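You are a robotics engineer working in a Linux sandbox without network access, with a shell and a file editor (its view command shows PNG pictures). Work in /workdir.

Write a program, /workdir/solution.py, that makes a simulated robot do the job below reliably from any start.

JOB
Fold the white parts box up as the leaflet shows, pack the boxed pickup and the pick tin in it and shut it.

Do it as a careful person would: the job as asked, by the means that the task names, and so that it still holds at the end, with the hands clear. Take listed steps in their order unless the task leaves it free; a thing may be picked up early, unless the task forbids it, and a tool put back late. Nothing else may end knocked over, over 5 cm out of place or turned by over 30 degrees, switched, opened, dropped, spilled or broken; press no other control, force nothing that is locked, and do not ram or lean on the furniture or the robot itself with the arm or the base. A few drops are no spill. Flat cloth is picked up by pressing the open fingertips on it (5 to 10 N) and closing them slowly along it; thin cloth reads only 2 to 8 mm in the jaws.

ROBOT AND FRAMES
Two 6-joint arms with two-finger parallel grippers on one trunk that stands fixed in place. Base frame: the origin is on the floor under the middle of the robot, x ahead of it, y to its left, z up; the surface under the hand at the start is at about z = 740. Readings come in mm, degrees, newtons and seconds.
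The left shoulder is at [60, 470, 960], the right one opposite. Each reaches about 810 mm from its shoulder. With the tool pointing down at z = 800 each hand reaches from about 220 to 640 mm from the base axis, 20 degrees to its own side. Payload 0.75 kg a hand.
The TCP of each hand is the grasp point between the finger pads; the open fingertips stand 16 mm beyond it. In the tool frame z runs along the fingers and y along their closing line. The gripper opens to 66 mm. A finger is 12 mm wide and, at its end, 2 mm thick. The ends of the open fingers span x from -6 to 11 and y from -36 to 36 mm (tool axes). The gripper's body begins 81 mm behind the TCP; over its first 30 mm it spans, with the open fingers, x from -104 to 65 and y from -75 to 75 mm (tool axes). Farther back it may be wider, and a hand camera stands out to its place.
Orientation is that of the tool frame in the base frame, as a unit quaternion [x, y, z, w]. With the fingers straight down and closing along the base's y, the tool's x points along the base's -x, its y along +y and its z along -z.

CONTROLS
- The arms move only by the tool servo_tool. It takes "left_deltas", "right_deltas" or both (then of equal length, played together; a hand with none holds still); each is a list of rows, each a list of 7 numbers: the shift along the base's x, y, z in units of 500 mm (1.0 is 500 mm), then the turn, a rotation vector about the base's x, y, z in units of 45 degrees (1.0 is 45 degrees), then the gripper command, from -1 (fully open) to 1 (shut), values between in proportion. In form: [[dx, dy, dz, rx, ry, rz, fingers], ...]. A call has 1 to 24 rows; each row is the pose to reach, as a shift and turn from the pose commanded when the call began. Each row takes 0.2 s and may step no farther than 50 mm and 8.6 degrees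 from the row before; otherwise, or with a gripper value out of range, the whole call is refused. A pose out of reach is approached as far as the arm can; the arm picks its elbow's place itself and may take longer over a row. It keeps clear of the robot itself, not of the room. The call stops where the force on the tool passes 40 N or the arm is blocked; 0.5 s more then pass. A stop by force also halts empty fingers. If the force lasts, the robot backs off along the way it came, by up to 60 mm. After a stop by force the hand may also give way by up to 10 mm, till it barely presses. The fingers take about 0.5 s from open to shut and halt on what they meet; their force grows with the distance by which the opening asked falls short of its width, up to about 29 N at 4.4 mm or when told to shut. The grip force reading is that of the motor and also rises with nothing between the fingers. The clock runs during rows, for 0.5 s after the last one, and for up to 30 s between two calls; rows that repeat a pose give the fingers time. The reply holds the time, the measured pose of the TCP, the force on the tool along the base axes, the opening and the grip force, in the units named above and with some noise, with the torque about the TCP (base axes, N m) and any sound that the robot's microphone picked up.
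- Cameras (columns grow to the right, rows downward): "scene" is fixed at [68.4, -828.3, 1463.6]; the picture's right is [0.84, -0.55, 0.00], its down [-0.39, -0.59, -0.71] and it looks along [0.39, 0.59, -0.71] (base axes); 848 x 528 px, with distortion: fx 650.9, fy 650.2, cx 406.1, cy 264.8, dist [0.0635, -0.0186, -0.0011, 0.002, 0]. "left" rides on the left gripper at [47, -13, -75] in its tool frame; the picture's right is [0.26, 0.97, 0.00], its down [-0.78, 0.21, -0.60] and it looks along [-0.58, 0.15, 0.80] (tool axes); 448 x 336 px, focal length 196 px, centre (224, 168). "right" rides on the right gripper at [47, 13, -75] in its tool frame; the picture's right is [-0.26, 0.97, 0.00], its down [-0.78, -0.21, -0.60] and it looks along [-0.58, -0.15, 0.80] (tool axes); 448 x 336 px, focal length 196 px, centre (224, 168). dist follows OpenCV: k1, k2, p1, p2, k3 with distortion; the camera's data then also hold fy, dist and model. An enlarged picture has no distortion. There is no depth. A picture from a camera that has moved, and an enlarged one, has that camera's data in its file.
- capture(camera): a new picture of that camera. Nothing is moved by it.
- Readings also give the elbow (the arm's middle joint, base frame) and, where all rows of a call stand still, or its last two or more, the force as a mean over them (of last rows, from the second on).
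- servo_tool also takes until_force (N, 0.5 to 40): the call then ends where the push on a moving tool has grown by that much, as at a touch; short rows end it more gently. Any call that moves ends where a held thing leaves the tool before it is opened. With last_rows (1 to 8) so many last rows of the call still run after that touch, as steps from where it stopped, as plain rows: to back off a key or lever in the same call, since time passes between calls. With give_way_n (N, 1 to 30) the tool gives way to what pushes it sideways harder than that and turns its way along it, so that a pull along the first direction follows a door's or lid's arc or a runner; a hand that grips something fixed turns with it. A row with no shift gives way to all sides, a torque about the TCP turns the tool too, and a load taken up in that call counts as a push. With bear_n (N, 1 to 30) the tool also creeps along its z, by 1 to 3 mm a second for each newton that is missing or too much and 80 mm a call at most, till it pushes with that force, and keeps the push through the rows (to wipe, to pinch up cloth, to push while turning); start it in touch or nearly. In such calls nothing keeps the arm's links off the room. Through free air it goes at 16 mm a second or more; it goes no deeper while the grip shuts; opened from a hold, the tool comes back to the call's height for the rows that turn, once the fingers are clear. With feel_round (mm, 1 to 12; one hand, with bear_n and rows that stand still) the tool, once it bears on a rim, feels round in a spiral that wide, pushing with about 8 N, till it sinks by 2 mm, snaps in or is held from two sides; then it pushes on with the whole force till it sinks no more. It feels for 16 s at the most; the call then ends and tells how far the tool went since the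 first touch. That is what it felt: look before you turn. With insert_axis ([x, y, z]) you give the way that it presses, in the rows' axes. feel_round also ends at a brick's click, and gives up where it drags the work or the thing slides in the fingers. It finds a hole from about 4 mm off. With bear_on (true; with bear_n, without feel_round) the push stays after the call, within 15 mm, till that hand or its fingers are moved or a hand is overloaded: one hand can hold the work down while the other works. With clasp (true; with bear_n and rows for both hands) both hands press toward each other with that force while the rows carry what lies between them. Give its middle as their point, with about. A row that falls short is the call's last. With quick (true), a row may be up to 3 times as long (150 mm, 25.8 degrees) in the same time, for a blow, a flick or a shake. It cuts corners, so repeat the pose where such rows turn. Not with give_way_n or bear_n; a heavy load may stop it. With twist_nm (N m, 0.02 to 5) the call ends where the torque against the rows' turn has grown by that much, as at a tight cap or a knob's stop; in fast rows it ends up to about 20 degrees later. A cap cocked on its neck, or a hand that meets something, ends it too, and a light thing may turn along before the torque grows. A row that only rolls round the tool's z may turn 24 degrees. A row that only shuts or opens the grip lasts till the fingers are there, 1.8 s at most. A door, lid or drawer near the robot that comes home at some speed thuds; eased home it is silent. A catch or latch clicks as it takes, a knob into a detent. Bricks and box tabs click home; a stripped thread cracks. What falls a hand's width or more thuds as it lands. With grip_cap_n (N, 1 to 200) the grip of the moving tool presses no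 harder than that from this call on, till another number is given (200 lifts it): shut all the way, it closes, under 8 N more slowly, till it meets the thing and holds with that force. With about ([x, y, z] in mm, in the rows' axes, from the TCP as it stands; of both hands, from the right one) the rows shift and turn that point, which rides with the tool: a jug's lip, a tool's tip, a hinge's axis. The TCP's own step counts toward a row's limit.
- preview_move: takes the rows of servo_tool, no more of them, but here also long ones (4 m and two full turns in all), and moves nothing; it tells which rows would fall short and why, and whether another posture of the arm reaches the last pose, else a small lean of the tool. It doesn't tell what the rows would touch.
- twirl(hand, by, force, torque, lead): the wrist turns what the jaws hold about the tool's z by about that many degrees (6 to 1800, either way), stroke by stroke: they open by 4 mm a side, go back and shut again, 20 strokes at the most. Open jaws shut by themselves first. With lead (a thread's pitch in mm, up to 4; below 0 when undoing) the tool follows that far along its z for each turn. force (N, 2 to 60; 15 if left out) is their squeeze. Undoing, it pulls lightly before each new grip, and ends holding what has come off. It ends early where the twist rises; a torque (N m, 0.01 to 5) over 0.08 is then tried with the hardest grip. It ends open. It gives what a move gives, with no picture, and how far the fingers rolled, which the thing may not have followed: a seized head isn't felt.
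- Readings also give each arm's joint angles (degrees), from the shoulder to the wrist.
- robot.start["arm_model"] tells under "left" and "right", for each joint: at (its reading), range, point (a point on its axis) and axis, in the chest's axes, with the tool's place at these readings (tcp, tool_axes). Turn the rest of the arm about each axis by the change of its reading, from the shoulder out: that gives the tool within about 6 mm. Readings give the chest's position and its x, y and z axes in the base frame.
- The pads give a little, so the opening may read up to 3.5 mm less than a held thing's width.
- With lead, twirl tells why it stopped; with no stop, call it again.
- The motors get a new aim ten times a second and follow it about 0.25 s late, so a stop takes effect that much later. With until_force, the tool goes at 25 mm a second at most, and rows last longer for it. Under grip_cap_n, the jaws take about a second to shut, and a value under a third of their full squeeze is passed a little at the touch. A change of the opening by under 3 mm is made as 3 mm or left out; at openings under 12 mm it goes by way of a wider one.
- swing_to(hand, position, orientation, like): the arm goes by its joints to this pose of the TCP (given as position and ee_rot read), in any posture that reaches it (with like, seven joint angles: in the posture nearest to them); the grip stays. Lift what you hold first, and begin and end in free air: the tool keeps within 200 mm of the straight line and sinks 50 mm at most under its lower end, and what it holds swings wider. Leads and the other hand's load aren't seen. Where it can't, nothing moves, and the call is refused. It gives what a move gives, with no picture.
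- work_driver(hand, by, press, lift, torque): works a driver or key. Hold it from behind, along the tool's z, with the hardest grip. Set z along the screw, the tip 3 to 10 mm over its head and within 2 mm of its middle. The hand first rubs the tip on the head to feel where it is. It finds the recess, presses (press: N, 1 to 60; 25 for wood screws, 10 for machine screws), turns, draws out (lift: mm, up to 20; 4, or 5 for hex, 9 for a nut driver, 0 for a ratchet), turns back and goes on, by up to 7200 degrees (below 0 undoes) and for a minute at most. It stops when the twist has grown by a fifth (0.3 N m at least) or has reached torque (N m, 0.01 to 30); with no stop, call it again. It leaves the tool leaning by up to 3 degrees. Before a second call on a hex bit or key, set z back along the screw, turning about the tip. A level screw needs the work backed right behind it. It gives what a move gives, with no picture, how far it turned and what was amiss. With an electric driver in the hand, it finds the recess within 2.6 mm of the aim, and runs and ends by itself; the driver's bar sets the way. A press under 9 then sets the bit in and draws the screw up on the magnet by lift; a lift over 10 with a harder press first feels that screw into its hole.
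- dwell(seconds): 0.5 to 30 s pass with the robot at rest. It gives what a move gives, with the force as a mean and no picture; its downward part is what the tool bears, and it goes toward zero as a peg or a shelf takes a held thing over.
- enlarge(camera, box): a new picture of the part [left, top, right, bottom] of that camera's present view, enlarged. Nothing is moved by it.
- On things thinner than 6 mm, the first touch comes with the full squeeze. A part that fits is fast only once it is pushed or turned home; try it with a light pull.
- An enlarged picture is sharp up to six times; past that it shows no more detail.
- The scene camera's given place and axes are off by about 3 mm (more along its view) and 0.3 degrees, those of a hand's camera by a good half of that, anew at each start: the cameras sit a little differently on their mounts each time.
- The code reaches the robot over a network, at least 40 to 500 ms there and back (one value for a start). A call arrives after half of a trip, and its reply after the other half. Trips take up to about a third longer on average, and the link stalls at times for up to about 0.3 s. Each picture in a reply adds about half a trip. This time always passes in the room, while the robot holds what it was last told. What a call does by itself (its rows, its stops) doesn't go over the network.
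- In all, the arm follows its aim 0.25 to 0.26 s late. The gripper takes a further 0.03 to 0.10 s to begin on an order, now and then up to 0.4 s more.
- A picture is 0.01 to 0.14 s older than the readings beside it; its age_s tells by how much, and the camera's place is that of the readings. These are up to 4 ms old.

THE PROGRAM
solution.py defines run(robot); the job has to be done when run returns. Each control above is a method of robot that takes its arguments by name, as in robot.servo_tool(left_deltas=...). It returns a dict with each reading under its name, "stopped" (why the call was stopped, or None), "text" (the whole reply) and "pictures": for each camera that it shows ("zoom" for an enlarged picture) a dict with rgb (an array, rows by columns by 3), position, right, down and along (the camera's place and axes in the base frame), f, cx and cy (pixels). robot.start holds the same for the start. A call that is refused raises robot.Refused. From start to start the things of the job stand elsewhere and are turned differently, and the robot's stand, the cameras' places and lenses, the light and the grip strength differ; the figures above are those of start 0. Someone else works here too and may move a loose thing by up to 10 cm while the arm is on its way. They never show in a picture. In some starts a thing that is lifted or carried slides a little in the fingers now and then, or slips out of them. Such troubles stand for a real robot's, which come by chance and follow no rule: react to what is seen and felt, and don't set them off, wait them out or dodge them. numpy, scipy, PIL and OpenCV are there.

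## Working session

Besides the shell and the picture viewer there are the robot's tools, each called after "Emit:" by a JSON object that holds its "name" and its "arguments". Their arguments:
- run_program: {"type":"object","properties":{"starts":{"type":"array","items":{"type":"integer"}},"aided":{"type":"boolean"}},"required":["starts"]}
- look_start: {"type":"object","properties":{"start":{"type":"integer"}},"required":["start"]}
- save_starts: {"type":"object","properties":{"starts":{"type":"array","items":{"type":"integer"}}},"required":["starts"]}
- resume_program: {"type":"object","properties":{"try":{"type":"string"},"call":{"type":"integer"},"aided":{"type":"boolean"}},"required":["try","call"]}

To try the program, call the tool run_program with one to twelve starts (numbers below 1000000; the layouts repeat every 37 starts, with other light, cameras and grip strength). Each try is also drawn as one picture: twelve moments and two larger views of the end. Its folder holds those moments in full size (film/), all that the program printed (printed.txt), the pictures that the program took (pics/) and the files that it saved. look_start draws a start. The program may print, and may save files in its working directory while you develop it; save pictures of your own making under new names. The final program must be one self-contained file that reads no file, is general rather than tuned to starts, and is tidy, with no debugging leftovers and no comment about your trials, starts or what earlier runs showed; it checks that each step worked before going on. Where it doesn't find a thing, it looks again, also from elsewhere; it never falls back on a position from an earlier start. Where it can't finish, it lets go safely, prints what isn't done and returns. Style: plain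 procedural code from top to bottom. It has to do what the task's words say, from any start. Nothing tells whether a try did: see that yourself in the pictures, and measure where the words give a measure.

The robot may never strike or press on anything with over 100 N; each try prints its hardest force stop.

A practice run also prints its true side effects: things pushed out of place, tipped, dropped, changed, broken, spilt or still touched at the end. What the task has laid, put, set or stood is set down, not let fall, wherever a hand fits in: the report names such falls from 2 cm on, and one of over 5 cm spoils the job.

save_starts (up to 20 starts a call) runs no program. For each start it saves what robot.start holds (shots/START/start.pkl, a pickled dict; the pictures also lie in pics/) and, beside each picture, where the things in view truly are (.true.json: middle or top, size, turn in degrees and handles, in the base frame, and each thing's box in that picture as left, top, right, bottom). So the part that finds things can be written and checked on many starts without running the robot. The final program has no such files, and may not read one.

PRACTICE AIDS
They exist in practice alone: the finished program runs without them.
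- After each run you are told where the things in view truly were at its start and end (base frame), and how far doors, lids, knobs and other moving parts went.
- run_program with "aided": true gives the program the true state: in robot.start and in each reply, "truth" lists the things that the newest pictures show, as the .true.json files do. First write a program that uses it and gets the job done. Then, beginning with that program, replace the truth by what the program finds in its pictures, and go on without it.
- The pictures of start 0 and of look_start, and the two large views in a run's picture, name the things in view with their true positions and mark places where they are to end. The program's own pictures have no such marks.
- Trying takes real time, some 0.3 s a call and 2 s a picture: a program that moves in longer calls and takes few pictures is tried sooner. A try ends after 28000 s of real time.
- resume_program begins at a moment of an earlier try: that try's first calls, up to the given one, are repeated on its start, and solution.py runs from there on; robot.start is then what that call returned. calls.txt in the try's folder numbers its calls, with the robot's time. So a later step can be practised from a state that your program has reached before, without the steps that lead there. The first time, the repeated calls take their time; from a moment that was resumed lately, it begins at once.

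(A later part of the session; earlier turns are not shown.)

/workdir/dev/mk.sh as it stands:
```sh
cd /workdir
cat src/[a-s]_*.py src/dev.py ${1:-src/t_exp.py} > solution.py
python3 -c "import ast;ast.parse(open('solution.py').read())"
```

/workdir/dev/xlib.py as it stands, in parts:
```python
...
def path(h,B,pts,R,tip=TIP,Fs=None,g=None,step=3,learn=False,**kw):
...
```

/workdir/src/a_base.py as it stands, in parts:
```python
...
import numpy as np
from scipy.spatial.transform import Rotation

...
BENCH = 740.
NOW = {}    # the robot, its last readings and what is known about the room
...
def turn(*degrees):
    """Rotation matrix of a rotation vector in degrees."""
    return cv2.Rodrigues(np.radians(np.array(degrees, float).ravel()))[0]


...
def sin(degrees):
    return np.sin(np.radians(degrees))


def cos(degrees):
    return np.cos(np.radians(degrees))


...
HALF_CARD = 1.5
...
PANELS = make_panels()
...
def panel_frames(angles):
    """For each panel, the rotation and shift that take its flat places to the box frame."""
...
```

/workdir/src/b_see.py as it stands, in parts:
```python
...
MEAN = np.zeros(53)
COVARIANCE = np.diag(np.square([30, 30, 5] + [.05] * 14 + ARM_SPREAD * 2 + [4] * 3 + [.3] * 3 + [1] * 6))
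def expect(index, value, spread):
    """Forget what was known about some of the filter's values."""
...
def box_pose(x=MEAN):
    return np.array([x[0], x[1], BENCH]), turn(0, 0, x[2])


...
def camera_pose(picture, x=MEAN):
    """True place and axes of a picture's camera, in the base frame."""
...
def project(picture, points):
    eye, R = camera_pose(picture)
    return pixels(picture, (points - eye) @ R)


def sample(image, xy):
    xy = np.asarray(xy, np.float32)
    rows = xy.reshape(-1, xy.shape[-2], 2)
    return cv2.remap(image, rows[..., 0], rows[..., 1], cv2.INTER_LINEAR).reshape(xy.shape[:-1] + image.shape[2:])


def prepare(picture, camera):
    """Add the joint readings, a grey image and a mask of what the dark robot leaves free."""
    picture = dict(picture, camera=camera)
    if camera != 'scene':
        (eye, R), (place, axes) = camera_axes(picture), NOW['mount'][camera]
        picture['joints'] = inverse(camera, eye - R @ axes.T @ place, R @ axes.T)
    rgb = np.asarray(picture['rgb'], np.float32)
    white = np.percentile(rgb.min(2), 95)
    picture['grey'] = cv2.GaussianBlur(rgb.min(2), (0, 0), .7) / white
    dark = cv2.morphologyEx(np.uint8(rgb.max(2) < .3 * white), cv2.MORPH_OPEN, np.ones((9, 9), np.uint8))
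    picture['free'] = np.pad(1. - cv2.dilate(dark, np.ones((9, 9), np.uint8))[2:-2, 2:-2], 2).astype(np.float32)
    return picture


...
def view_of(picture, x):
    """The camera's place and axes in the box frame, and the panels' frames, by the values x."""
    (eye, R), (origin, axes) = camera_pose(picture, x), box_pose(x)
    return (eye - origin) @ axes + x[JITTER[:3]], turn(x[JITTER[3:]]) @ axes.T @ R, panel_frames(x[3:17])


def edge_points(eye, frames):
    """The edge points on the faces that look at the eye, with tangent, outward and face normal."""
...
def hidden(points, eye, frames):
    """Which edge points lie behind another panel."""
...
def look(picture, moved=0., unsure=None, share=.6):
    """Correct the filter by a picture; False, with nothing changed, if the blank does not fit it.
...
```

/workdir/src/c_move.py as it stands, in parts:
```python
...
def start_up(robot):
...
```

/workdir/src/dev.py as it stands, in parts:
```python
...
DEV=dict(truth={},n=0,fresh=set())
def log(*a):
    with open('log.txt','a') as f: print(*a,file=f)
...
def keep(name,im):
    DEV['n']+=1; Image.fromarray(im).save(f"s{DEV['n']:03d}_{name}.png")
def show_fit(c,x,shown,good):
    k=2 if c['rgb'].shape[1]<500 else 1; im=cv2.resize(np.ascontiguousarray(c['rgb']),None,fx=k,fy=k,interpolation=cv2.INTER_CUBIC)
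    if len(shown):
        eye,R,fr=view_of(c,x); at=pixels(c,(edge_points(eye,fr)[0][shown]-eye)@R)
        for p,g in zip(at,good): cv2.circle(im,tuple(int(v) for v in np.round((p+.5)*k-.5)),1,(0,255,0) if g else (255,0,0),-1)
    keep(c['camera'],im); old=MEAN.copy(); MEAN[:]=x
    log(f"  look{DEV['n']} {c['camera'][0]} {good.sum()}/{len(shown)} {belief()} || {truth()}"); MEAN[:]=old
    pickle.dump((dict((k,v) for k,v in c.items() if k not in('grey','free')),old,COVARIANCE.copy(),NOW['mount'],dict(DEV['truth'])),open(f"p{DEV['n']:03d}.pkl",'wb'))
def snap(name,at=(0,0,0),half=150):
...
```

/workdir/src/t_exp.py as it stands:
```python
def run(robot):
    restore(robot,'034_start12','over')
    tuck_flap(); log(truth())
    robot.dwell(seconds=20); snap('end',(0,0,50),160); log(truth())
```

```bash
cd /workdir; for r in 022 024 028 029 030 031 032 033; do echo "== $r"; sed -n '/^def run/,$p' runs/${r}_start12/solution.py | cut -c1-200; done; grep -v " look.* [rl] " runs/028_start12/log.txt | sed 's/rot=\[[^]]*\]//; s/  */ /g' | cut -c1-170 | sed -n 1,28p
```

```text
== 022
def run(robot):
    restore(robot,'017_start12','cal'); sync()
    slide(np.array([395,-100,0.]),{'left':[(0,110),(0,165)],'right':[(0,-210),(0,-150)]}); park(*HANDS); sync()
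    checkpoint('placed')
    fold_up('right','far side',78,150); fold_up('right','near side',78,150); park('right'); sync(); checkpoint('sides')
    hold_down('left',[(0,110),(0,165)],12)
    for side in ('far','near'): fold_ear('right',side,'back',143); sync()
    lift_off('left'); park('left'); hold_down('right',[(0,-150),(0,-210)],12)
    for side in ('far','near'): fold_ear('left',side,'front',143); sync()
    lift_off('right'); park(*HANDS); sync(); checkpoint('ears')
== 024
def run(robot):
    restore(robot,'023_start12','sides')
    slide(np.array([375,-90,MEAN[2]]),{'right':[(0,-30)]}); park('right'); sync(); checkpoint('sides')
    hold_down('left',[(0,110),(0,165)],15)
    for side in ('far','near'): fold_ear('right',side,'back',143); sync()
    lift_off('left'); park('left'); hold_down('right',[(0,-150),(0,-210)],15)
    for side in ('far','near'): fold_ear('left',side,'front',143); sync()
    lift_off('right'); park(*HANDS); sync(); checkpoint('ears')
== 028
def run(robot):
    restore(robot,'027_start12','flatsides')
    hold_down('left',[(0,60),(0,110)],15,gap=FULL)
    for side in ('far','near'): fold_ear('right',side,'back'); sync()
    lift_off('left'); park(*HANDS)
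    slide(np.array([380,-62,MEAN[2]]),{'right':[(0,-20)]}); sync()
    hold_down('right',[(0,-60),(0,-110)],15,gap=FULL)
    for side in ('far','near'): fold_ear('left',side,'front'); sync()
    lift_off('right'); park(*HANDS); sync()
    slide(np.array([365,-165,MEAN[2]]),{'right':[(0,-20)]}); sync()
    for i in range(2):
        bite('right','top',angle('top')+angle('inner'),100); sync('right')
    slide(np.array([370,-62,MEAN[2]]),{'right':[(0,-20)]}); 
    park('right'); sync(); checkpoint('curled')
    hold_down('right',[(0,-50),(0,-110)],15,gap=FULL)
    fold_front('left'); sync('left')
    lift_off('right'); park(*HANDS); sync(); checkpoint('front')
== 029
def run(robot):
    restore(robot,'028_start12','curled')
    hold_down('right',[(0,-50),(0,-110)],15,gap=FULL)
    fold_front('left'); sync('left')
    lift_off('right'); park(*HANDS); sync(); checkpoint('front')
== 030
def run(robot):
    restore(robot,'029_start12','pinched'); hand='left'
    point,R=tool_in_box(hand,tip_of()); point[2]-=3
    def hold(tag,n=8): play({hand: line(hand, point, R, tip_of(), 0, least=n)}); rep(tag, hand)
    hold('hold'); hold('hold')
    for a in (4,8,0):
        play({hand: line(hand, point, turn(a,0,0)@R, tip_of(), 0, least=5)}); rep(f'roll {a}', hand)
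    hold('hold'); snap('front', (0, 90, 20), 110)
    play({hand: line(hand, point, R, tip_of(), 30, least=3)}); rep('open', hand)
    play({hand: rise(hand, 90)}); rep('up',hand)
    lift_off('right'); park(*HANDS); sync(); checkpoint('front')
== 031
def run(robot):
    restore(robot,'030_start12','front'); hand='left'
    for k,v in dict(front=90,top=76,inner=103).items(): expect(FOLD[k],v,2)
    sync()
    point=np.array([0,76.5,55.])
    options=[(c,R) for c,R in postures(hand,point,(0,12),(-90,90))]
    R=choose(hand,options,lambda R:[(point,R,tip_of(),0)])
    touch_down(hand,point,R,lowest_tip(R),0,3); rep('3',hand)
    for f in (6,10,14,18):
        play({hand:line(hand,point,R,lowest_tip(R),0,push=-f*UP,least=4)}); rep(f'{f}',hand)
    log(NOW['reply'].keys()); log(NOW['reply']['text'][-600:])
    lift_off(hand); rep('up',hand); park(hand); sync(); snap('front',(0,60,20),110); checkpoint('locked')
== 032
def run(robot):
    restore(robot,'031_start12','locked'); DEV['stale']=True
    for k in CREASES[:3]+['far side','near side','far front ear','near front ear']: expect(FOLD[k],90,.5); DEV['truth'][k]['now']=90
    slide(np.array([395,-10,0.]),{'left':[(0,20)],'right':[(0,-210)]}); park(*HANDS); sync(); checkpoint('moved')
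    for crease,goal,over in (('far wing',90,168),('near wing',90,168),('flap',50,100)):
        for i in range(6):
            if angle(crease)>=goal: break
            bite('right',crease,angle(crease),over); sync()
    park('right'); sync(); checkpoint('wings')
    for i in range(3):
        if angle('flap')>=98: break
        bite('right','flap',angle('flap'),176); sync()
    park('right'); sync(); checkpoint('flap100')
== 033
def run(robot):
    restore(robot,'032_start12','wings')
    bite('right','far wing',angle('far wing'),168); sync(); park('right'); sync(); checkpoint('wings')
    shut_lid(); snap('end',(0,0,50),160); log(truth())
    robot.dwell(seconds=20); snap('end',(0,0,50),160); log(truth())
 choose left margin 25 cost 0.4 #33
 choose right margin 25 cost 0.0 #1
ear r #187 tip=[ 61. -111. 11.3] miss=[1.7 2.6 1.3] F=[ 3.9 0.6 -1.9] w=29.9/0.1 | Sf=88 Sn=88 Eff=-20 Efn=-20 Ebf=37 Ebn=-20 box=375,-85,741,2 t0
ear r #188 tip=[ 46.4 -68.4 11.4] miss=[3.5 4.4 1.4] F=[-3.6 -2.6 1. ] w=29.6/0.2 | Sf=86 Sn=88 Eff=-20 Efn=-20 Ebf=107 Ebn=-20 box=375,-85,741,2 t0
ear r #189 tip=[ 67.2 -116.1 10.8] miss=[1.4 1.7 0.8] F=[-2.9 -1. 0.7] w=29.6/0.0 | Sf=87 Sn=88 Eff=-20 Efn=-20 Ebf=54 Ebn=-20 box=375,-85,741,2 t0
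ear r #191 tip=[ 44.5 -70.4 13.7] miss=[1.6 2.4 0.7] F=[-3.9 -2.7 1.7] w=51.0/0.0 | Sf=86 Sn=88 Eff=-20 Efn=-20 Ebf=103 Ebn=-20 box=375,-85,741,2 t0
ear r #192 tip=[ 69.7 -39.4 13.1] miss=[ 1.1 -0.7 0.1] F=[-2.2 -1.6 1.3] w=16.7/0.7 | Sf=87 Sn=88 Eff=-20 Efn=-20 Ebf=162 Ebn=-20 box=375,-85,741,2 t0
ear r #193 tip=[ 81. -37.5 13.3] miss=[-1.7 -2.3 0.3] F=[-8.9 -7.3 5.4] w=7.8/17.8 | Sf=91 Sn=88 Eff=-20 Efn=-20 Ebf=172 Ebn=-20 box=376,-84,741,2 t0
 look47 s 199/279 Sf=85 Sn=88 Eff=-20 Efn=-20 Ebf=95 Ebn=-20 box=378.4,-87.3,1.9 || Sf=86 Sn=88 Eff=-20 Efn=-20 Ebf=95 Ebn=-20 box=376,-84,741,2 t0
 choose right margin 11 cost 4.0 #5
ear r #198 tip=[ -65.3 -115.8 5.6] miss=[-5.9 -2.1 -4.4] F=[-11.8 -10.4 11.6] w=32.0/5.8 | Sf=86 Sn=88 Eff=-20 Efn=-20 Ebf=95 Ebn=3 box=390,-76,741,5 t0
ear r #199 tip=[-47.7 -79.8 6.7] miss=[-4.8 -6.9 -3.3] F=[-15. -17. 17.] w=32.3/6.8 | Sf=86 Sn=92 Eff=-20 Efn=-20 Ebf=95 Ebn=26 box=401,-68,741,10 t0
ear r #200 tip=[ -65.2 -117. 7.3] miss=[ 0.6 0.8 -2.7] F=[ 2.7 1.3 -3.3] w=30.3/0.1 | Sf=86 Sn=88 Eff=-20 Efn=-20 Ebf=95 Ebn=3 box=401,-68,741,10 t0
ear r #202 tip=[-41.9 -77.5 12.6] miss=[ 1. -4.6 -0.4] F=[-2.8 -5. 2.3] w=50.7/0.1 | Sf=86 Sn=92 Eff=-20 Efn=-20 Ebf=94 Ebn=77 box=401,-68,741,10 t0
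ear r #203 tip=[-57.4 -44.8 14.2] miss=[11.2 -6.1 1.2] F=[ 1.9 -2. 2.9] w=18.4/1.1 | Sf=86 Sn=76 Eff=-20 Efn=-19 Ebf=94 Ebn=172 box=397,-71,741,7 t0
ear r #204 tip=[-67.6 -42.2 13.9] miss=[15.1 -7.1 0.9] F=[ 5.9 -0.4 -0.4] w=6.1/20.2 | Sf=86 Sn=90 Eff=-20 Efn=-18 Ebf=94 Ebn=172 box=391,-74,741,4 t0
 look48 s 285/422 Sf=85 Sn=80 Eff=-20 Efn=-18 Ebf=95 Ebn=99 box=393.4,-77.9,3.9 || Sf=86 Sn=81 Eff=-20 Efn=-18 Ebf=94 Ebn=98 box=391,-75,741,4 t0
 choose right margin 25 cost 0.4 #13
 look49 s 357/421 Sf=85 Sn=80 Eff=-20 Efn=-19 Ebf=94 Ebn=98 box=385.1,-66.7,3.9 || Sf=86 Sn=81 Eff=-20 Efn=-18 Ebf=94 Ebn=98 box=382,-63,741,4 t0
 choose right margin 25 cost 0.2 #21
 choose left margin 22 cost 4.0 #5
ear l #220 tip=[ 61.8 112.2 13. ] miss=[ 2.4 -1.5 3. ] F=[ 5.2 -3.3 -3.2] w=30.3/0.5 | Sf=87 Sn=81 Eff=40 Efn=-18 Ebf=94 Ebn=98 box=383,-63,741,4 t0
ear l #221 tip=[46. 70.8 13.7] miss=[ 3.1 -2. 3.7] F=[-3.2 5.5 1.4] w=30.3/0.1 | Sf=85 Sn=81 Eff=103 Efn=-18 Ebf=94 Ebn=98 box=383,-63,741,4 t0
ear l #222 tip=[ 69.9 116.8 14.2] miss=[ 4.1 -1. 4.2] F=[-3. 2.4 0.8] w=30.3/0.0 | Sf=84 Sn=81 Eff=51 Efn=-18 Ebf=94 Ebn=98 box=383,-63,741,4 t0
ear l #224 tip=[41.1 70.3 14.1] miss=[-1.8 -2.6 1.1] F=[-2.1 2.8 1.8] w=51.0/0.3 | Sf=85 Sn=81 Eff=101 Efn=-18 Ebf=94 Ebn=98 box=383,-63,741,4 t0
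ear l #225 tip=[71.2 38.9 13.3] miss=[2.6 0.1 0.3] F=[-0.3 1.8 1.1] w=17.0/1.5 | Sf=92 Sn=81 Eff=160 Ebf=94 Ebn=98 box=383,-63,741,4 t0
ear l #226 tip=[83.5 36.5 12.6] miss=[ 0.8 1.4 -0.4] F=[-6.1 8.7 3.5] w=7.8/16.8 | Sf=92 Sn=81 Eff=172 Ebf=94 Ebn=98 box=383,-63,741,4 t0
 look50 s 296/355 Sf=85 Sn=80 Eff=94 Efn=-19 Ebf=94 Ebn=98 box=385.8,-66.1,4.3 || Sf=86 Sn=81 Eff=94 Ebf=94 Ebn=98 box=383,-63,741,4 t0
```

```bash
cd /workdir; python3 - <<'E'
import sys,pickle,json,numpy as np
np.set_printoptions(precision=0,suppress=True,linewidth=200)
for s in range(20):
    st=pickle.load(open(f'shots/{s}/start.pkl','rb')); T={}
    for c in ('scene','left','right'):
        t=json.load(open(f'shots/{s}/pics/000_{c}.true.json'))
        for x in (t if isinstance(t,list) else t['things']): T.setdefault(x['name'],x)
    out=f"{s:2d} cam {np.array(st['pictures']['scene']['position'])} f{st['pictures']['scene']['f']:.0f}"
    b=T.get('white parts box'); out+=f" box {b['centre'][0]:.0f},{b['centre'][1]:.0f},{b['yaw']%360-180:.0f}" if b else ''
    for k in ('boxed pickup','pick tin'):
        if k in T:
            c=np.array(T[k]['centre'][:2]); d=c-[60,470]; a=np.degrees(np.arctan2(d[1],d[0]))
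            out+=f" | {k[:4]} {c} r{np.linalg.norm(d):.0f}"+(f" rel{(T[k]['yaw']-a+90)%180-90:.0f}" if k[0]=='b' else '')
    print(out, '| L',np.array(st['left_position']),'R',np.array(st['right_position']))
E
python3 - <<'E'
import pickle,json,cv2,numpy as np
ims=[]
for s in range(20):
    st=pickle.load(open(f'/workdir/shots/{s}/start.pkl','rb'))
    for c in ('left','scene'):
        t=json.load(open(f'/workdir/shots/{s}/pics/000_{c}.true.json'))
        for x in (t if isinstance(t,list) else t['things']):
            if x['name'] in('boxed pickup','pick tin'):
                l,tp,r,b=x['box']; cx,cy=(l+r)//2,(tp+b)//2; h=max(r-l,b-tp)//2+6
                im=cv2.getRectSubPix(np.ascontiguousarray(st['pictures'][c]['rgb']),(2*h,2*h),(cx,cy)); im=cv2.resize(im,(110,110),interpolation=cv2.INTER_CUBIC); cv2.putText(im,f'{s}{c[0]}',(0,10),0,.4,(255,255,0)); ims.append(im)
ims+= [ims[0]*0]*(-len(ims)%12)
cv2.imwrite('/tmp/m0.png',np.vstack([np.hstack(ims[i:i+12]) for i in range(0,len(ims),12)])[...,::-1])
E
```

```text
 0 cam [  68. -828. 1464.] f651 box 440,-264,-1 | boxe [420. 114.] r506 rel-30 | pick [436.  -1.] r603 | L [ 353.    8. 1004.] R [ 431. -409. 1034.]
 1 cam [ -94.  143. 2022.] f711 box 272,-65,12 | boxe [474. 171.] r511 rel47 | pick [357. 183.] r413 | L [ 382.  248. 1029.] R [ 279.  -71. 1054.]
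 2 cam [  20. -430. 2071.] f711 box 472,-159,-9 | boxe [593. 163.] r615 rel21 | pick [315. 100.] r449 | L [ 339.   98. 1029.] R [ 264. -118. 1072.]
 3 cam [ 295.   81. 1756.] f683 box 468,-123,-4 | boxe [490. 247.] r484 rel67 | pick [615.  80.] r678 | L [ 315.  159. 1049.] R [ 276.  -84. 1046.]
 4 cam [ 196.  -80. 1769.] f537 box 328,-105,-8 | boxe [554. 213.] r557 rel36 | pick [377. 276.] r372 | L [358. 215. 972.] R [ 337. -102. 1010.]
 5 cam [ 198. -180. 1748.] f685 box 448,-93,-17 | boxe [469. 239.] r470 rel15 | pick [315. 116.] r436 | L [390. 218. 996.] R [ 326. -134. 1034.]
 6 cam [-123. -124. 2089.] f711 box 381,-161,32 | boxe [424. 248.] r426 rel32 | pick [406. 114.] r496 | L [ 332.  121. 1023.] R [ 325. -136. 1025.]
 7 cam [ 232.   94. 1802.] f479 box 448,31,11 | boxe [570. 201.] r577 rel-15 | pick [297. 316.] r283 | L [402. 353. 973.] R [ 287.  -27. 1051.]
 8 cam [ 110.  -20. 1719.] f518 box 423,-282,-11 | boxe [350.  32.] r525 rel35 | pick [304. -63.] r586 | L [287.  -7. 944.] R [ 304. -351. 1062.]
 9 cam [ -125. -1121.  1503.] f711 box 406,-213,9 | boxe [608. 135.] r642 rel23 | pick [423. 111.] r511 | L [ 346.   66. 1002.] R [ 397. -265. 1007.]
10 cam [ 145.   12. 1771.] f688 box 404,-153,30 | boxe [451.  82.] r551 rel-89 | pick [447. 220.] r461 | L [384. 160. 974.] R [ 378. -175. 1002.]
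11 cam [ 206. -156. 1807.] f711 box 427,-110,17 | boxe [354. 241.] r373 rel-49 | pick [515. 115.] r577 | L [ 372.  189. 1014.] R [ 396. -128.  971.]
12 cam [ 256.  -29. 1768.] f626 box 425,-79,5 | boxe [501. 188.] r523 rel19 | pick [392. 169.] r448 | L [ 357.  216. 1055.] R [ 331. -119. 1030.]
13 cam [ 286. -221. 1752.] f571 box 442,-96,2 | boxe [490. 226.] r494 rel61 | pick [384. 149.] r456 | L [ 324.  141. 1048.] R [ 281.  -68. 1070.]
14 cam [ 202.   88. 1824.] f661 box 358,-42,31 | boxe [363. 201.] r405 rel-66 | pick [317. 329.] r293 | L [ 459.  370. 1026.] R [ 341.  -86. 1006.]
15 cam [ 170. -133. 1771.] f627 box 343,-58,-16 | boxe [329. 306.] r315 rel-60 | pick [270. 151.] r382 | L [ 341.  242. 1047.] R [ 280.  -70. 1059.]
16 cam [  81. -117. 1750.] f711 box 352,-209,-13 | boxe [461.  70.] r566 rel26 | pick [493. 163.] r531 | L [ 336.  108. 1044.] R [ 371. -190. 1003.]
17 cam [   41. -1002.  1634.] f711 box 412,-92,-27 | boxe [351. 157.] r427 rel26 | pick [486. 217.] r495 | L [ 345.  235. 1011.] R [ 278.  -78. 1047.]
18 cam [ 207.   85. 1782.] f648 box 368,-14,25 | boxe [524. 282.] r501 rel-75 | pick [403. 273.] r396 | L [ 363.  310. 1003.] R [ 350.  -35. 1008.]
19 cam [ 229. -126. 1743.] f711 box 463,-67,-6 | boxe [417. 208.] r443 rel85 | pick [347. 106.] r464 | L [ 356.  219. 1042.] R [ 329. -128.  996.]Traceback (most recent call last):
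  File "<stdin>", line 9, in <module>
KeyError: 'box'
```

View /tmp/m0.png

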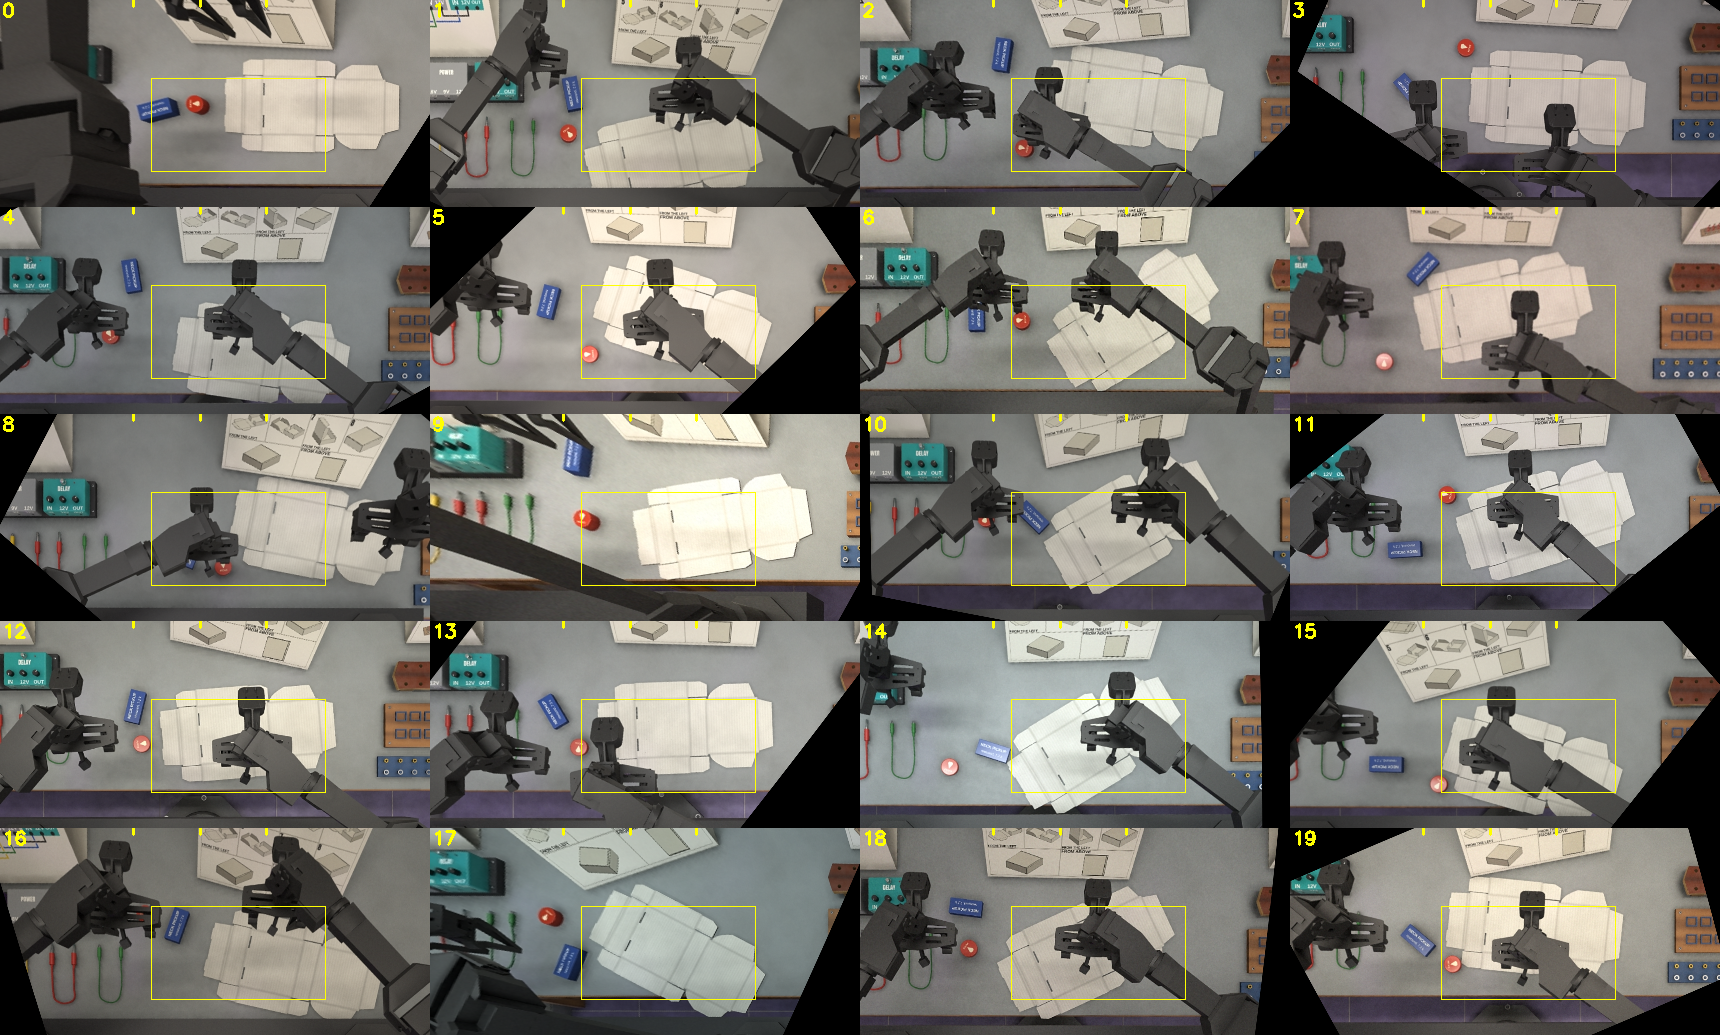

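```bash
cd /workdir; python3 - <<'E'
import pickle,json,cv2,numpy as np
ims=[]
for s in range(20):
    st=pickle.load(open(f'/workdir/shots/{s}/start.pkl','rb'))
    for c in ('left','scene'):
        t=json.load(open(f'/workdir/shots/{s}/pics/000_{c}.true.json'))
        for x in (t if isinstance(t,list) else t['things']):
            if x['name'] in('boxed pickup','pick tin') and 'box' in x:
                l,tp,r,b=x['box']; cx,cy=(l+r)//2,(tp+b)//2; h=int(max(r-l,b-tp)//2+6)
                im=cv2.getRectSubPix(np.ascontiguousarray(st['pictures'][c]['rgb']),(2*h,2*h),(float(cx),float(cy))); im=cv2.resize(im,(100,100),interpolation=cv2.INTER_CUBIC); cv2.putText(im,f'{s}{c[0]}',(0,10),0,.4,(255,255,0)); ims.append(im)
ims+= [ims[0]*0]*(-len(ims)%12)
cv2.imwrite('/tmp/m0.png',np.vstack([np.hstack(ims[i:i+12]) for i in range(0,len(ims),12)])[...,::-1])
E
```

```text
(no output)
```

View /tmp/m0.png

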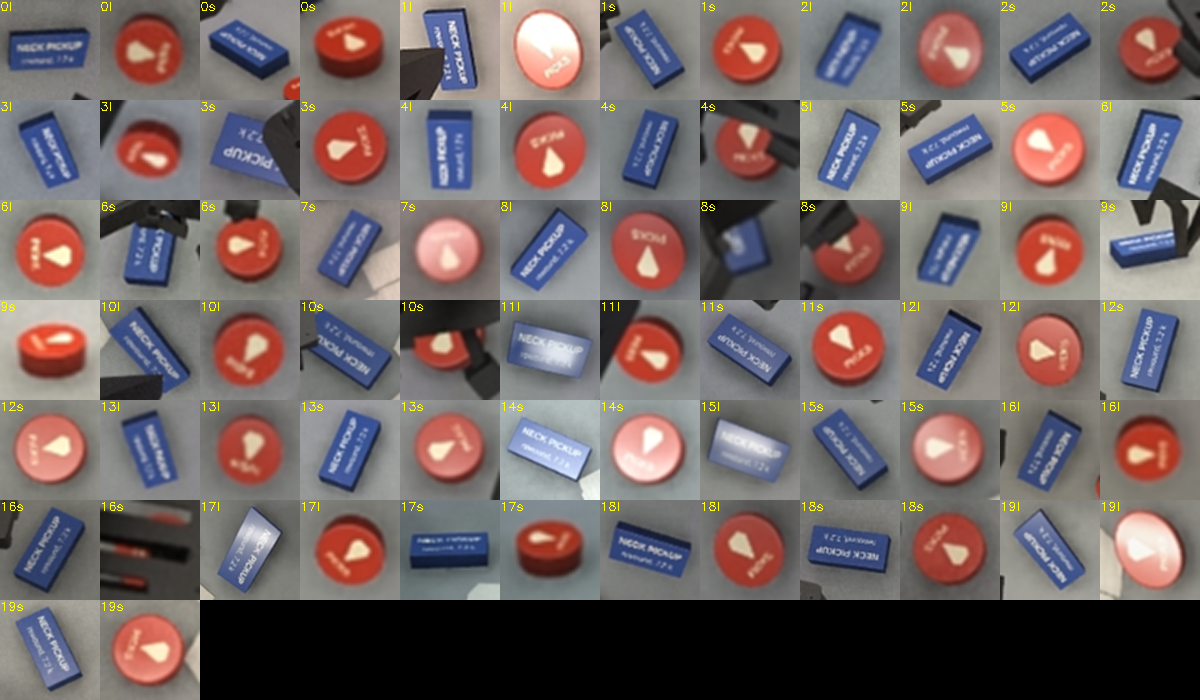

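```bash
cd /workdir; git init -q 2>/dev/null; printf 'runs\nshots\npics\nstart0\n__pycache__\n' > .gitignore; git add -A >/dev/null 2>&1; git -c user.name=a -c user.email=a@b commit -qm dev1; cd src; mv f_lid.py h_lid.py; mv e_fold.py f_fold.py; mv d_plan.py e_plan.py; mv c_move.py d_move.py
cat > c_room.py <<'E'
# ---------------------------------------------------------------- seeing the room

CELL = 3.
PLAN = np.stack(np.broadcast_arrays(np.arange(120, 780, CELL)[:, None], np.arange(-720, 600, CELL), BENCH), -1)


def cells(points):
    """Row and column in the plan of the bench."""
    index = np.round((np.asarray(points)[..., :2] - PLAN[0, 0, :2]) / CELL).astype(int)
    return tuple(np.moveaxis(np.clip(index, 0, np.array(PLAN.shape[:2]) - 1), -1, 0))


def disc(radius):
    return cv2.getStructuringElement(cv2.MORPH_ELLIPSE, (2 * radius + 1,) * 2)


def from_above(picture, image):
    return sample(cv2.GaussianBlur(np.float32(image), (0, 0), .7), np.clip(project(picture, PLAN), -9, 9999))


def onto_bench(eye, points, level=BENCH):
    """Where the rays from an eye through some points meet a level."""
    return eye + (points - eye) * (eye[2] - level) / (eye[2] - points[..., 2:])


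def search(picture):
    """The likeliest places (x, y, turn) of the blank, as it is now folded, anywhere on the bench."""
    slope = np.array(np.gradient(cv2.GaussianBlur(from_above(picture, picture['grey']), (0, 0), 1)))
    slope *= cv2.erode(from_above(picture, picture['free']), disc(1)) / np.maximum(np.linalg.norm(slope, axis=0), .02)
    eye, _, frames = view_of(picture, MEAN)
    place, _, out, _ = edge_points(eye, frames)
    shown = ~hidden(place, eye, frames)
    at = onto_bench(eye, place[shown], 0)
    normal = onto_bench(eye, (place + out)[shown], 0) - at
    normal /= np.maximum(np.linalg.norm(normal, axis=1), .1)[:, None]
    found = []
    for spin in range(-180, 180, 2):
        R, pattern = turn(0, 0, spin), np.zeros((2, 261, 261), np.float32)
        rows, columns = np.clip(np.round(at @ R.T / CELL).astype(int) + 130, 0, 260).T[:2]
        for k in (0, 1):
            np.add.at(pattern[k], (rows, columns), -normal @ R[k])
        score = sum(cv2.filter2D(slope[k], -1, pattern[k], borderType=cv2.BORDER_CONSTANT) for k in (0, 1))
        found.append((score.max(), *PLAN[np.unravel_index(score.argmax(), score.shape)][:2], spin))
    return [place[1:] for place in sorted(found, reverse=True)[:4]]


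def covered_by(picture, bodies, margin):
    """The cells of the plan that some convex bodies (base frame) hide from a picture's camera."""
    mask = np.zeros(PLAN.shape[:2], np.uint8)
    for body in bodies:
        cv2.fillConvexPoly(mask, cv2.convexHull(np.int32(cells(onto_bench(camera_pose(picture)[0], body))[::-1]).T), 1)
    return cv2.dilate(mask, disc(int(margin / CELL))) > 0


def panel_corners():
    origin, axes = box_pose()
    return [origin + (np.c_[PANELS[name][3], np.zeros(len(PANELS[name][3]))] @ R.T + shift) @ axes.T
            for name, (R, shift) in panel_frames(MEAN[3:17]).items()]


def distance_from(mask):
    return CELL * cv2.distanceTransform(np.uint8(~mask), cv2.DIST_L2, 5)


def map_room(picture):
    """Note the bench's front edge, how much bare bench each place has round it, and where the leaflet stands."""
    rgb, visible = from_above(picture, picture['rgb']), from_above(picture, picture['free']) > .99
    own = covered_by(picture, panel_corners() + [item_corners(item, PLACES[item]) for item in PLACES], 12)
    middle = (np.abs(PLAN[..., :2] - [440, -50]) < [110, 380]).all(2)
    rgb = (rgb + 5) / (np.median(rgb[middle & visible & ~own], axis=0) + 5)
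    shade = rgb.mean(2)
    smooth = np.linalg.norm(np.gradient(np.log(cv2.GaussianBlur(shade, (0, 0), .8))), axis=0) < .035
    plain = cv2.morphologyEx(np.uint8(visible & smooth & (np.ptp(rgb, axis=2) < .12 * shade) & ~own), cv2.MORPH_OPEN, disc(2))
    count, labels = cv2.connectedComponents(plain, connectivity=4)
    bare = np.isin(labels, [k for k in range(1, count) if .5 < np.median(shade[labels == k]) < 1.15
                            and PLAN[labels == k][:, 0].min() < 500 and (labels == k).sum() > 300])
    NOW['edge'] = PLAN[np.argmax(bare.sum(1) > 25), 0, 0] - 2 * CELL
    NOW['room'] = distance_from(~(bare | own & (PLAN[..., 0] > NOW['edge'])))
    behind = ~bare & ~own & visible & (PLAN[..., 0] > 480) & (np.abs(PLAN[..., 1] + 125) < 325)
    behind = cv2.morphologyEx(np.uint8(behind), cv2.MORPH_OPEN, disc(8)) > 0
    NOW['leaflet'] = distance_from(behind) - distance_from(~behind)
    show_room(picture, bare, behind)  # DEV


# ---------------------------------------------------------------- seeing the things to pack

ITEMS = {       # colour channel, height, width in the jaws, outline
    'pickup': (2, 21., 45., [(47.5 * a, 22.5 * b) for a in (1, -1) for b in (1, -1)]),
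    'tin': (0, 19., 50., [(25 * cos(a), 25 * sin(a)) for a in range(0, 360, 12)])}
PLACES = {}     # x, y, turn and the height of what it stands on, base frame
COMPASS = np.array([(cos(a), sin(a)) for a in range(0, 360, 8)])


def item_corners(item, place):
    _, height, _, outline = ITEMS[item]
    return np.array([(*at, z) for at in outline for z in (0, height)]) @ turn(0, 0, place[2]).T + place[[0, 1, 3]]


def coloured(picture, channel):
    """Mask of the blue (2) or red (0) pixels, whatever the colour of the light."""
    rgb = cv2.GaussianBlur(np.float32(picture['rgb']), (0, 0), .7)
    light = np.median(rgb[picture['grey'] > .45], axis=0)
    rgb *= 128 / light
    own, green, other = rgb[..., channel], rgb[..., 1], rgb[..., 2 - channel]
    mask = (own - np.maximum(green, other) > 5 + .14 * own) & (green - other < (1.2 if channel else .45) * (own - green))
    return cv2.morphologyEx(np.uint8(mask), cv2.MORPH_CLOSE, disc(2))


def fit_item(picture, item, outline):
    """The place at which an item fills an outline of pixels, and the mean miss in mm; None if it cannot."""
    eye, R = camera_pose(picture)
    height = ITEMS[item][1]
    ray = R @ [*((outline.mean(0) - [picture['cx'], picture['cy']]) / picture['f']), 1]
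    if ray[2] > -.2:
        return None
    middle = onto_bench(eye, eye + ray, BENCH + height)
    origin, axes = box_pose()
    level = BENCH + 2 * HALF_CARD * (np.abs((middle - origin) @ axes)[:2] < 80).all()
    scale = (middle - eye) @ R[:, 2] / picture['f']
    reach = outline @ COMPASS.T
    clear = sample(picture['open'], (outline[reach.argmax(0)] + 3 * COMPASS)[None])[0] > .99

    def misses(x):
        model = project(picture, item_corners(item, np.r_[x[:3], level])) @ COMPASS.T
        return np.r_[((model.max(0) + x[3] - reach.max(0)) * scale)[clear], 2 * x[3]]

    if clear.mean() < .55:
        return None
    fit = min((least_squares(misses, [*middle[:2], spin, 0], loss='soft_l1', max_nfev=25)
               for spin in ((0, 60, 120) if item == 'pickup' else (0,))), key=lambda fit: fit.cost)
    return np.r_[fit.x[:3], level], np.abs(fit.fun).mean()


def see_item(picture, item):
    """Find an item in a picture and note its place."""
    outlines = cv2.findContours(coloured(picture, ITEMS[item][0]), cv2.RETR_EXTERNAL, cv2.CHAIN_APPROX_NONE)[0]
    hulls = [cv2.convexHull(outline) for outline in outlines]
    fits = [fit_item(picture, item, np.float64(hull[:, 0])) for hull in hulls if cv2.contourArea(hull) > 120]
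    fits = [fit for fit in fits if fit and fit[1] < 2.2 and fit[0][0] > 200 and abs(fit[0][1]) < 450]
    show_item(picture, item, fits)  # DEV
    if fits:
        PLACES[item] = min(fits, key=lambda fit: fit[1])[0]
    return bool(fits)


E
python3 - <<'E'
s=open('a_base.py').read().replace("from scipy.spatial","from scipy.optimize import least_squares\nfrom scipy.spatial"); open('a_base.py','w').write(s)
s=open('b_see.py').read()
s=s.replace("""    picture['free'] = np.pad(1. - cv2.dilate(dark, np.ones((9, 9), np.uint8))[2:-2, 2:-2], 2).astype(np.float32)
""","""    for name, size in (('free', 9), ('open', 1)):
        picture[name] = np.pad(1 - np.float32(cv2.dilate(dark, np.ones((size, size), np.uint8)))[2:-2, 2:-2], 2)
""")
open('b_see.py','w').write(s)
s=open('dev.py').read()
s+='''def show_room(c,bare,behind):
    im=from_above(c,c['rgb']); im[bare]=im[bare]*.7+[0,70,0]; im[behind]=im[behind]*.6+[100,0,0]; im[cells([NOW['edge'],0])[0]]=255,255,0
    keep('room',np.uint8(im[::-1,::-1].clip(0,255))); log('  edge',NOW['edge'])
def item_truth(item):
    t=DEV['truth'].get({'pickup':'boxed pickup','tin':'pick tin'}[item]); return None if t is None else np.r_[t['centre'],t['yaw'],t['tilt']]
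def show_item(c,item,fits):
    log(f"  see {item} {c['camera'][0]}",[(p[:3],round(float(m),1)) for p,m in fits],'||',item_truth(item))
    if not DEV.get('offline'):
        DEV['n']+=1; pickle.dump((dict((k,v) for k,v in c.items() if k not in('grey','free','open')),MEAN.copy(),item,NOW['mount'],dict(DEV['truth'])),open(f"i{DEV['n']:03d}.pkl",'wb'))
'''
s=s.replace("if k not in('grey','free')),old","if k not in('grey','free','open')),old")
open('dev.py','w').write(s)
E
cd ..; sh dev/mk.sh
cat > dev/room_test.py <<'E'
import sys,os,pickle,json,time,glob,cv2,numpy as np
sys.path.insert(0,'/workdir'); os.makedirs('/tmp/rt',exist_ok=True); os.chdir('/tmp/rt'); os.system('rm -f /tmp/rt/*')
import solution as S
S.DEV['offline']=True; S.log=lambda *a:None
M,C=S.MEAN.copy(),S.COVARIANCE.copy()
class R: pass
for s in range(20):
    r=R(); r.start=pickle.load(open(f'/workdir/shots/{s}/start.pkl','rb')); S.MEAN[:]=M; S.COVARIANCE[:]=C; S.PLACES.clear()
    S.start_up(r); pic=S.NOW['overview']; T={x['name']:x for x in json.load(open(f'/workdir/shots/{s}/pics/000_scene.true.json'))}
    S.MEAN[:3]=400,-100,0; t=time.time(); c=S.search(pic); t=time.time()-t
    b=T['white parts box']; tr=np.array([*b['centre'][:2],b['yaw']%360-180]); S.MEAN[:3]=c[0]; S.expect(S.PLACE,None,[5,5,2]); ok=S.look(pic)
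    out=f'{s} {t:.1f}s {np.array(c[0])-tr} {ok} {S.MEAN[:3]-tr}'
    for it,n in (('pickup','boxed pickup'),('tin','pick tin')):
        for cam,p in (('s',pic),('l',S.prepare(r.start['pictures']['left'],'left')))[::-1]:
            if S.see_item(p,it) and n in T:
                e=S.PLACES[it][:3]-[*T[n]['centre'][:2],T[n]['yaw']]; e[2]=(e[2]+90)%180-90 if it=='pickup' else 0; out+=f' {it[0]}{cam}{np.round(e).astype(int)}'
            else: out+=f' {it[0]}{cam}-'
    S.map_room(pic); print(out,S.NOW['edge'])
ims=[cv2.imread(f) for f in sorted(glob.glob('s*_room.png'))]
cv2.imwrite('/tmp/m0.png',np.vstack([np.hstack(ims[i:i+4]) for i in range(0,20,4)]))
E
python3 dev/room_test.py
```

```text
bash: git: command not found
Traceback (most recent call last):
  File "/workdir/dev/room_test.py", line 9, in <module>
    S.start_up(r); pic=S.NOW['overview']; T={x['name']:x for x in json.load(open(f'/workdir/shots/{s}/pics/000_scene.true.json'))}
                                             ~^^^^^^^^
TypeError: string indices must be integers, not 'str'
```

```bash
cd /workdir; rm -f .gitignore; ls src; mkdir -p bak; cp -r src bak/src_$(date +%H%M); sed -i "s/true.json'))}/true.json'))['things']}/" dev/room_test.py; python3 dev/room_test.py
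```

```text
a_base.py
b_see.py
c_room.py
d_move.py
dev.py
e_plan.py
f_fold.py
h_lid.py
t_exp.py
0 2.1s [ 4. -3.  1.] True [ 4.5 -0.7 -0. ] pl[-18  -7   2] ps[8 5 0] tl[-14  -4   0] ts[7 3 0] 210.0
1 2.1s [1. 2. 0.] False [1. 2. 0.] pl[13 -1  6] ps[1 3 1] tl[ 11 -13   0] ts[1 2 0] 114.0
2 2.0s [-1.  6.  1.] True [2.5 7.1 0.1] pl[16  8 -2] ps[ 2 10  0] tl[8 9 0] ts[0 7 0] 114.0
3 2.0s [ 0. -6.  0.] True [-0.7 -6.   0.5] pl[-21 -21   1] ps- tl[-31 -21   0] ts[ 1 -5  0] 306.0
4 2.0s [-4. -9.  0.] True [ -2.7 -10.1  -0.3] pl[-7  7  3] ps[ 0 -8 -1] tl[-8 -1  0] ts[-5 -8  0] 114.0
5 2.2s [ 2.  3. -1.] True [ 2.9  3.4 -0.7] pl[  5 -11   2] ps[ 5  6 -1] tl- ts[3 6 0] 114.0
6 2.2s [ 9. -1.  0.] True [10.7 -2.   0.3] pl[-16  14   3] ps- tl[-7 12  0] ts[13 -1  0] 114.0
7 2.2s [ 2. -1.  1.] True [ 2.7 -2.6  0.7] pl- ps[ 4 -1  0] tl- ts[ 0 -2  0] 207.0
8 2.1s [-6. -3.  1.] True [-1.7 -5.2 -0.1] pl[ 7 -5 -2] ps- tl[ 5 -4  0] ts[-4 -4  0] 114.0
9 2.2s [11.  3. -1.] True [11.1  4.2 -0.3] pl[-42  21   2] ps[13 10  3] tl[-26   9   0] ts[14  8  0] 264.0
10 2.0s [-5.  0.  0.] True [-3.4 -3.5 -0.1] pl[-13 -17   1] ps[-3 -5 -1] tl[-14 -17   0] ts- 114.0
11 2.1s [ 2. 11. -1.] True [1.9 7.4 0. ] pl- ps[ 0 10  1] tl[22  3  0] ts[ 3 10  0] 114.0
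12 2.0s [-2.  7. -1.] True [-0.7  2.9 -0.4] pl[-3 10 -3] ps[1 5 0] tl[-4 14  0] ts[-1  4  0] 126.0
13 2.0s [-1.  0.  0.] True [-0.5  0.2  0. ] pl[-2 -6  3] ps[ 0  3 -1] tl[  3 -11   0] ts[-1  2  0] 114.0
14 2.1s [5. 0. 1.] True [ 5.2 -0.7  0.2] pl- ps[6 0 2] tl- ts[5 0 0] 210.0
15 2.1s [-1. -2.  0.] True [-1.3 -0.7 -0. ] pl- ps[-1  2  0] tl- ts[-1  1  0] 207.0
16 2.1s [ 2. -4.  1.] True [ 2.5 -4.   0.4] pl[-1  3  2] ps[ 3 -3 -1] tl[-6  6  0] ts- 114.0
17 2.0s [ 2.  8. -1.] True [ 3.3 11.8 -0.5] pl- ps[ 3 15 -2] tl[14 12  0] ts[ 5 16  0] 258.0
18 2.0s [-8. -1. -1.] True [-5.8 -3.7 -0.2] pl[13  7  1] ps[-5 -3  0] tl[10  1  0] ts[-5 -2  0] 114.0
19 2.0s [5. 4. 0.] True [3.8 2.2 0.4] pl[  0 -21   2] ps[3 4 0] tl[  2 -24   0] ts[3 4 0] 192.0
```

View /tmp/m0.png

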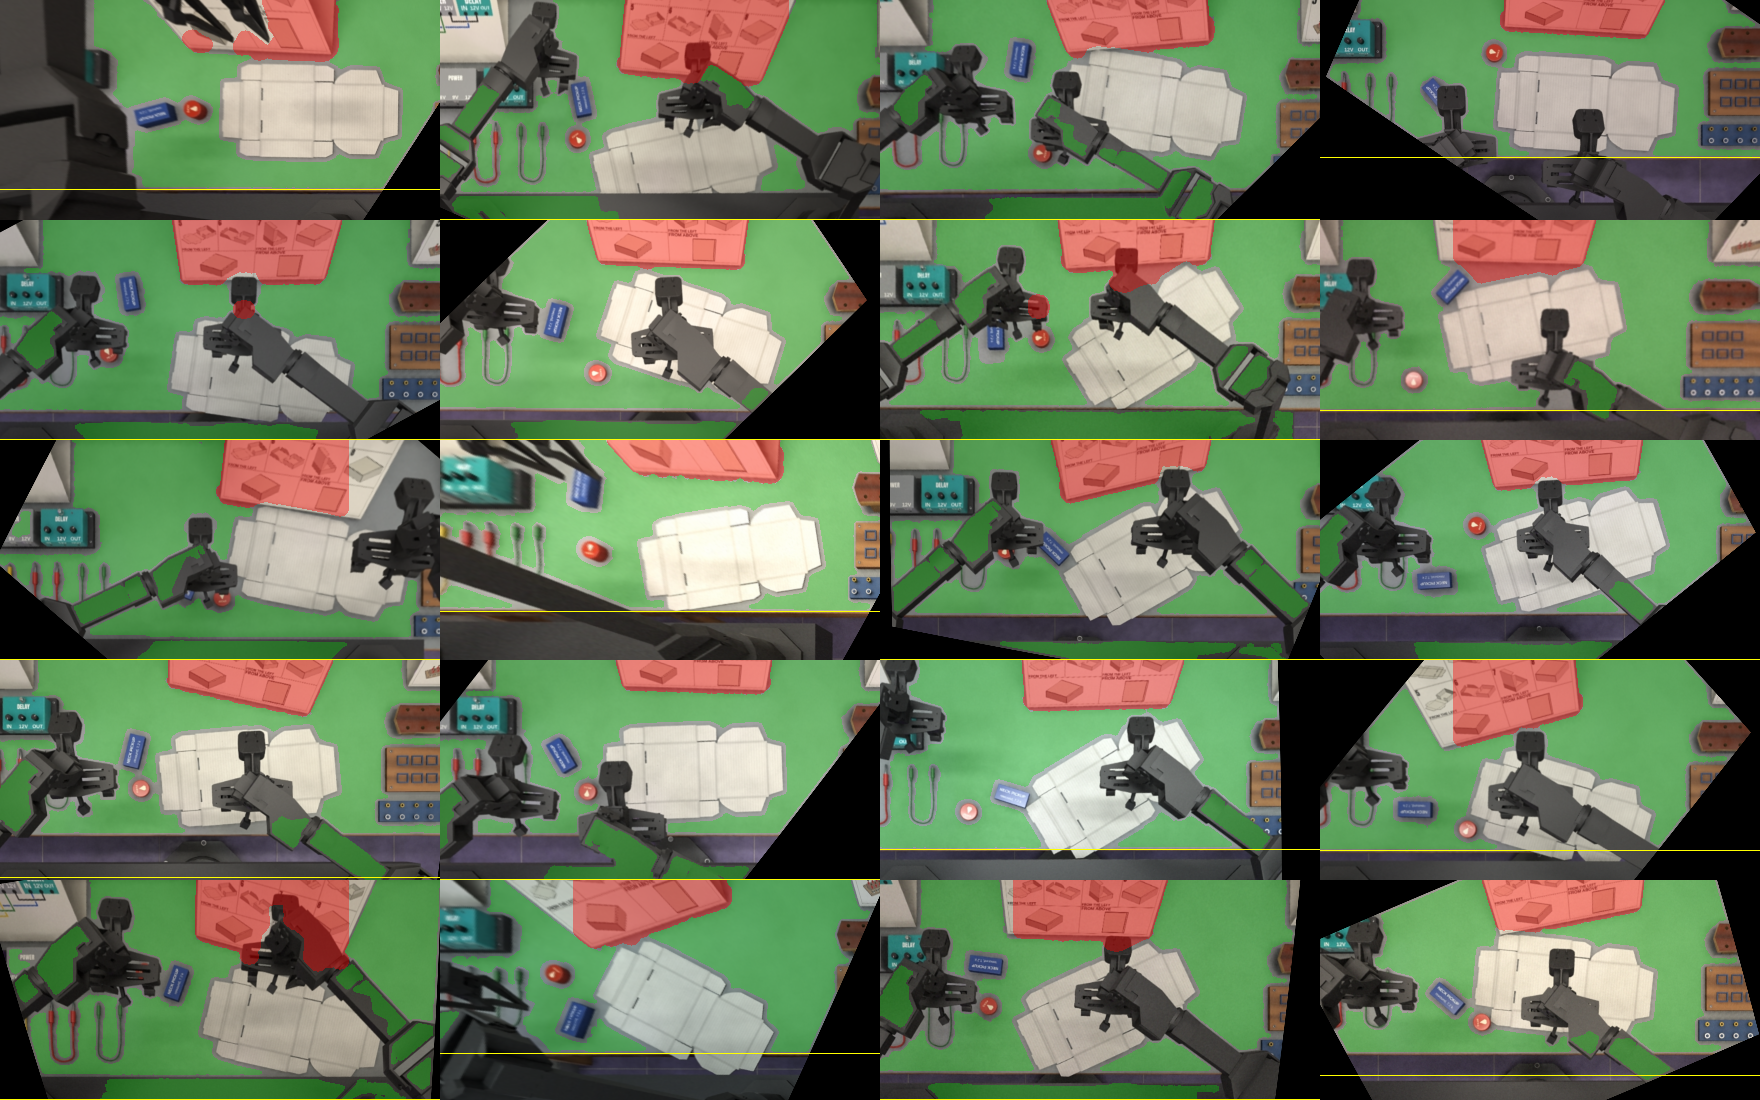

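```bash
cd /workdir; python3 - <<'E'
s=open('src/c_room.py').read()
s=s.replace("if .5 < np.median(shade[labels == k]) < 1.15\n                            and PLAN[labels == k][:, 0].min() < 500 and (labels == k).sum() > 300])","if (labels == k).sum() > 300\n                            and .75 < np.median(shade[labels == k]) < 1.15 and 450 > PLAN[labels == k][:, 0].min()\n                            and PLAN[labels == k][:, 0].max() > 330])")
s=s.replace("""    behind = ~bare & ~own & visible & (PLAN[..., 0] > 480) & (np.abs(PLAN[..., 1] + 125) < 325)
    behind = cv2.morphologyEx(np.uint8(behind), cv2.MORPH_OPEN, disc(8)) > 0
""","""    behind = cv2.morphologyEx(np.uint8(~bare & ~own & (shade > .9) & (PLAN[..., 0] > 480)), cv2.MORPH_CLOSE, disc(2))
    behind = cv2.morphologyEx(behind, cv2.MORPH_OPEN, disc(10)) > 0
""")
open('src/c_room.py','w').write(s)
E
sh dev/mk.sh; python3 dev/room_test.py | awk '{printf "%s:%s ",$1,$NF}'; python3 -c "
import cv2; im=cv2.imread('/tmp/m0.png'); cv2.imwrite('/tmp/m0.png',cv2.resize(im,None,fx=.75,fy=.75,interpolation=cv2.INTER_AREA))"
```

```text
0:210.0 1:198.0 2:204.0 3:306.0 4:204.0 5:207.0 6:216.0 7:207.0 8:183.0 9:264.0 10:252.0 11:255.0 12:255.0 13:255.0 14:210.0 15:207.0 16:189.0 17:258.0 18:201.0 19:258.0 
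```

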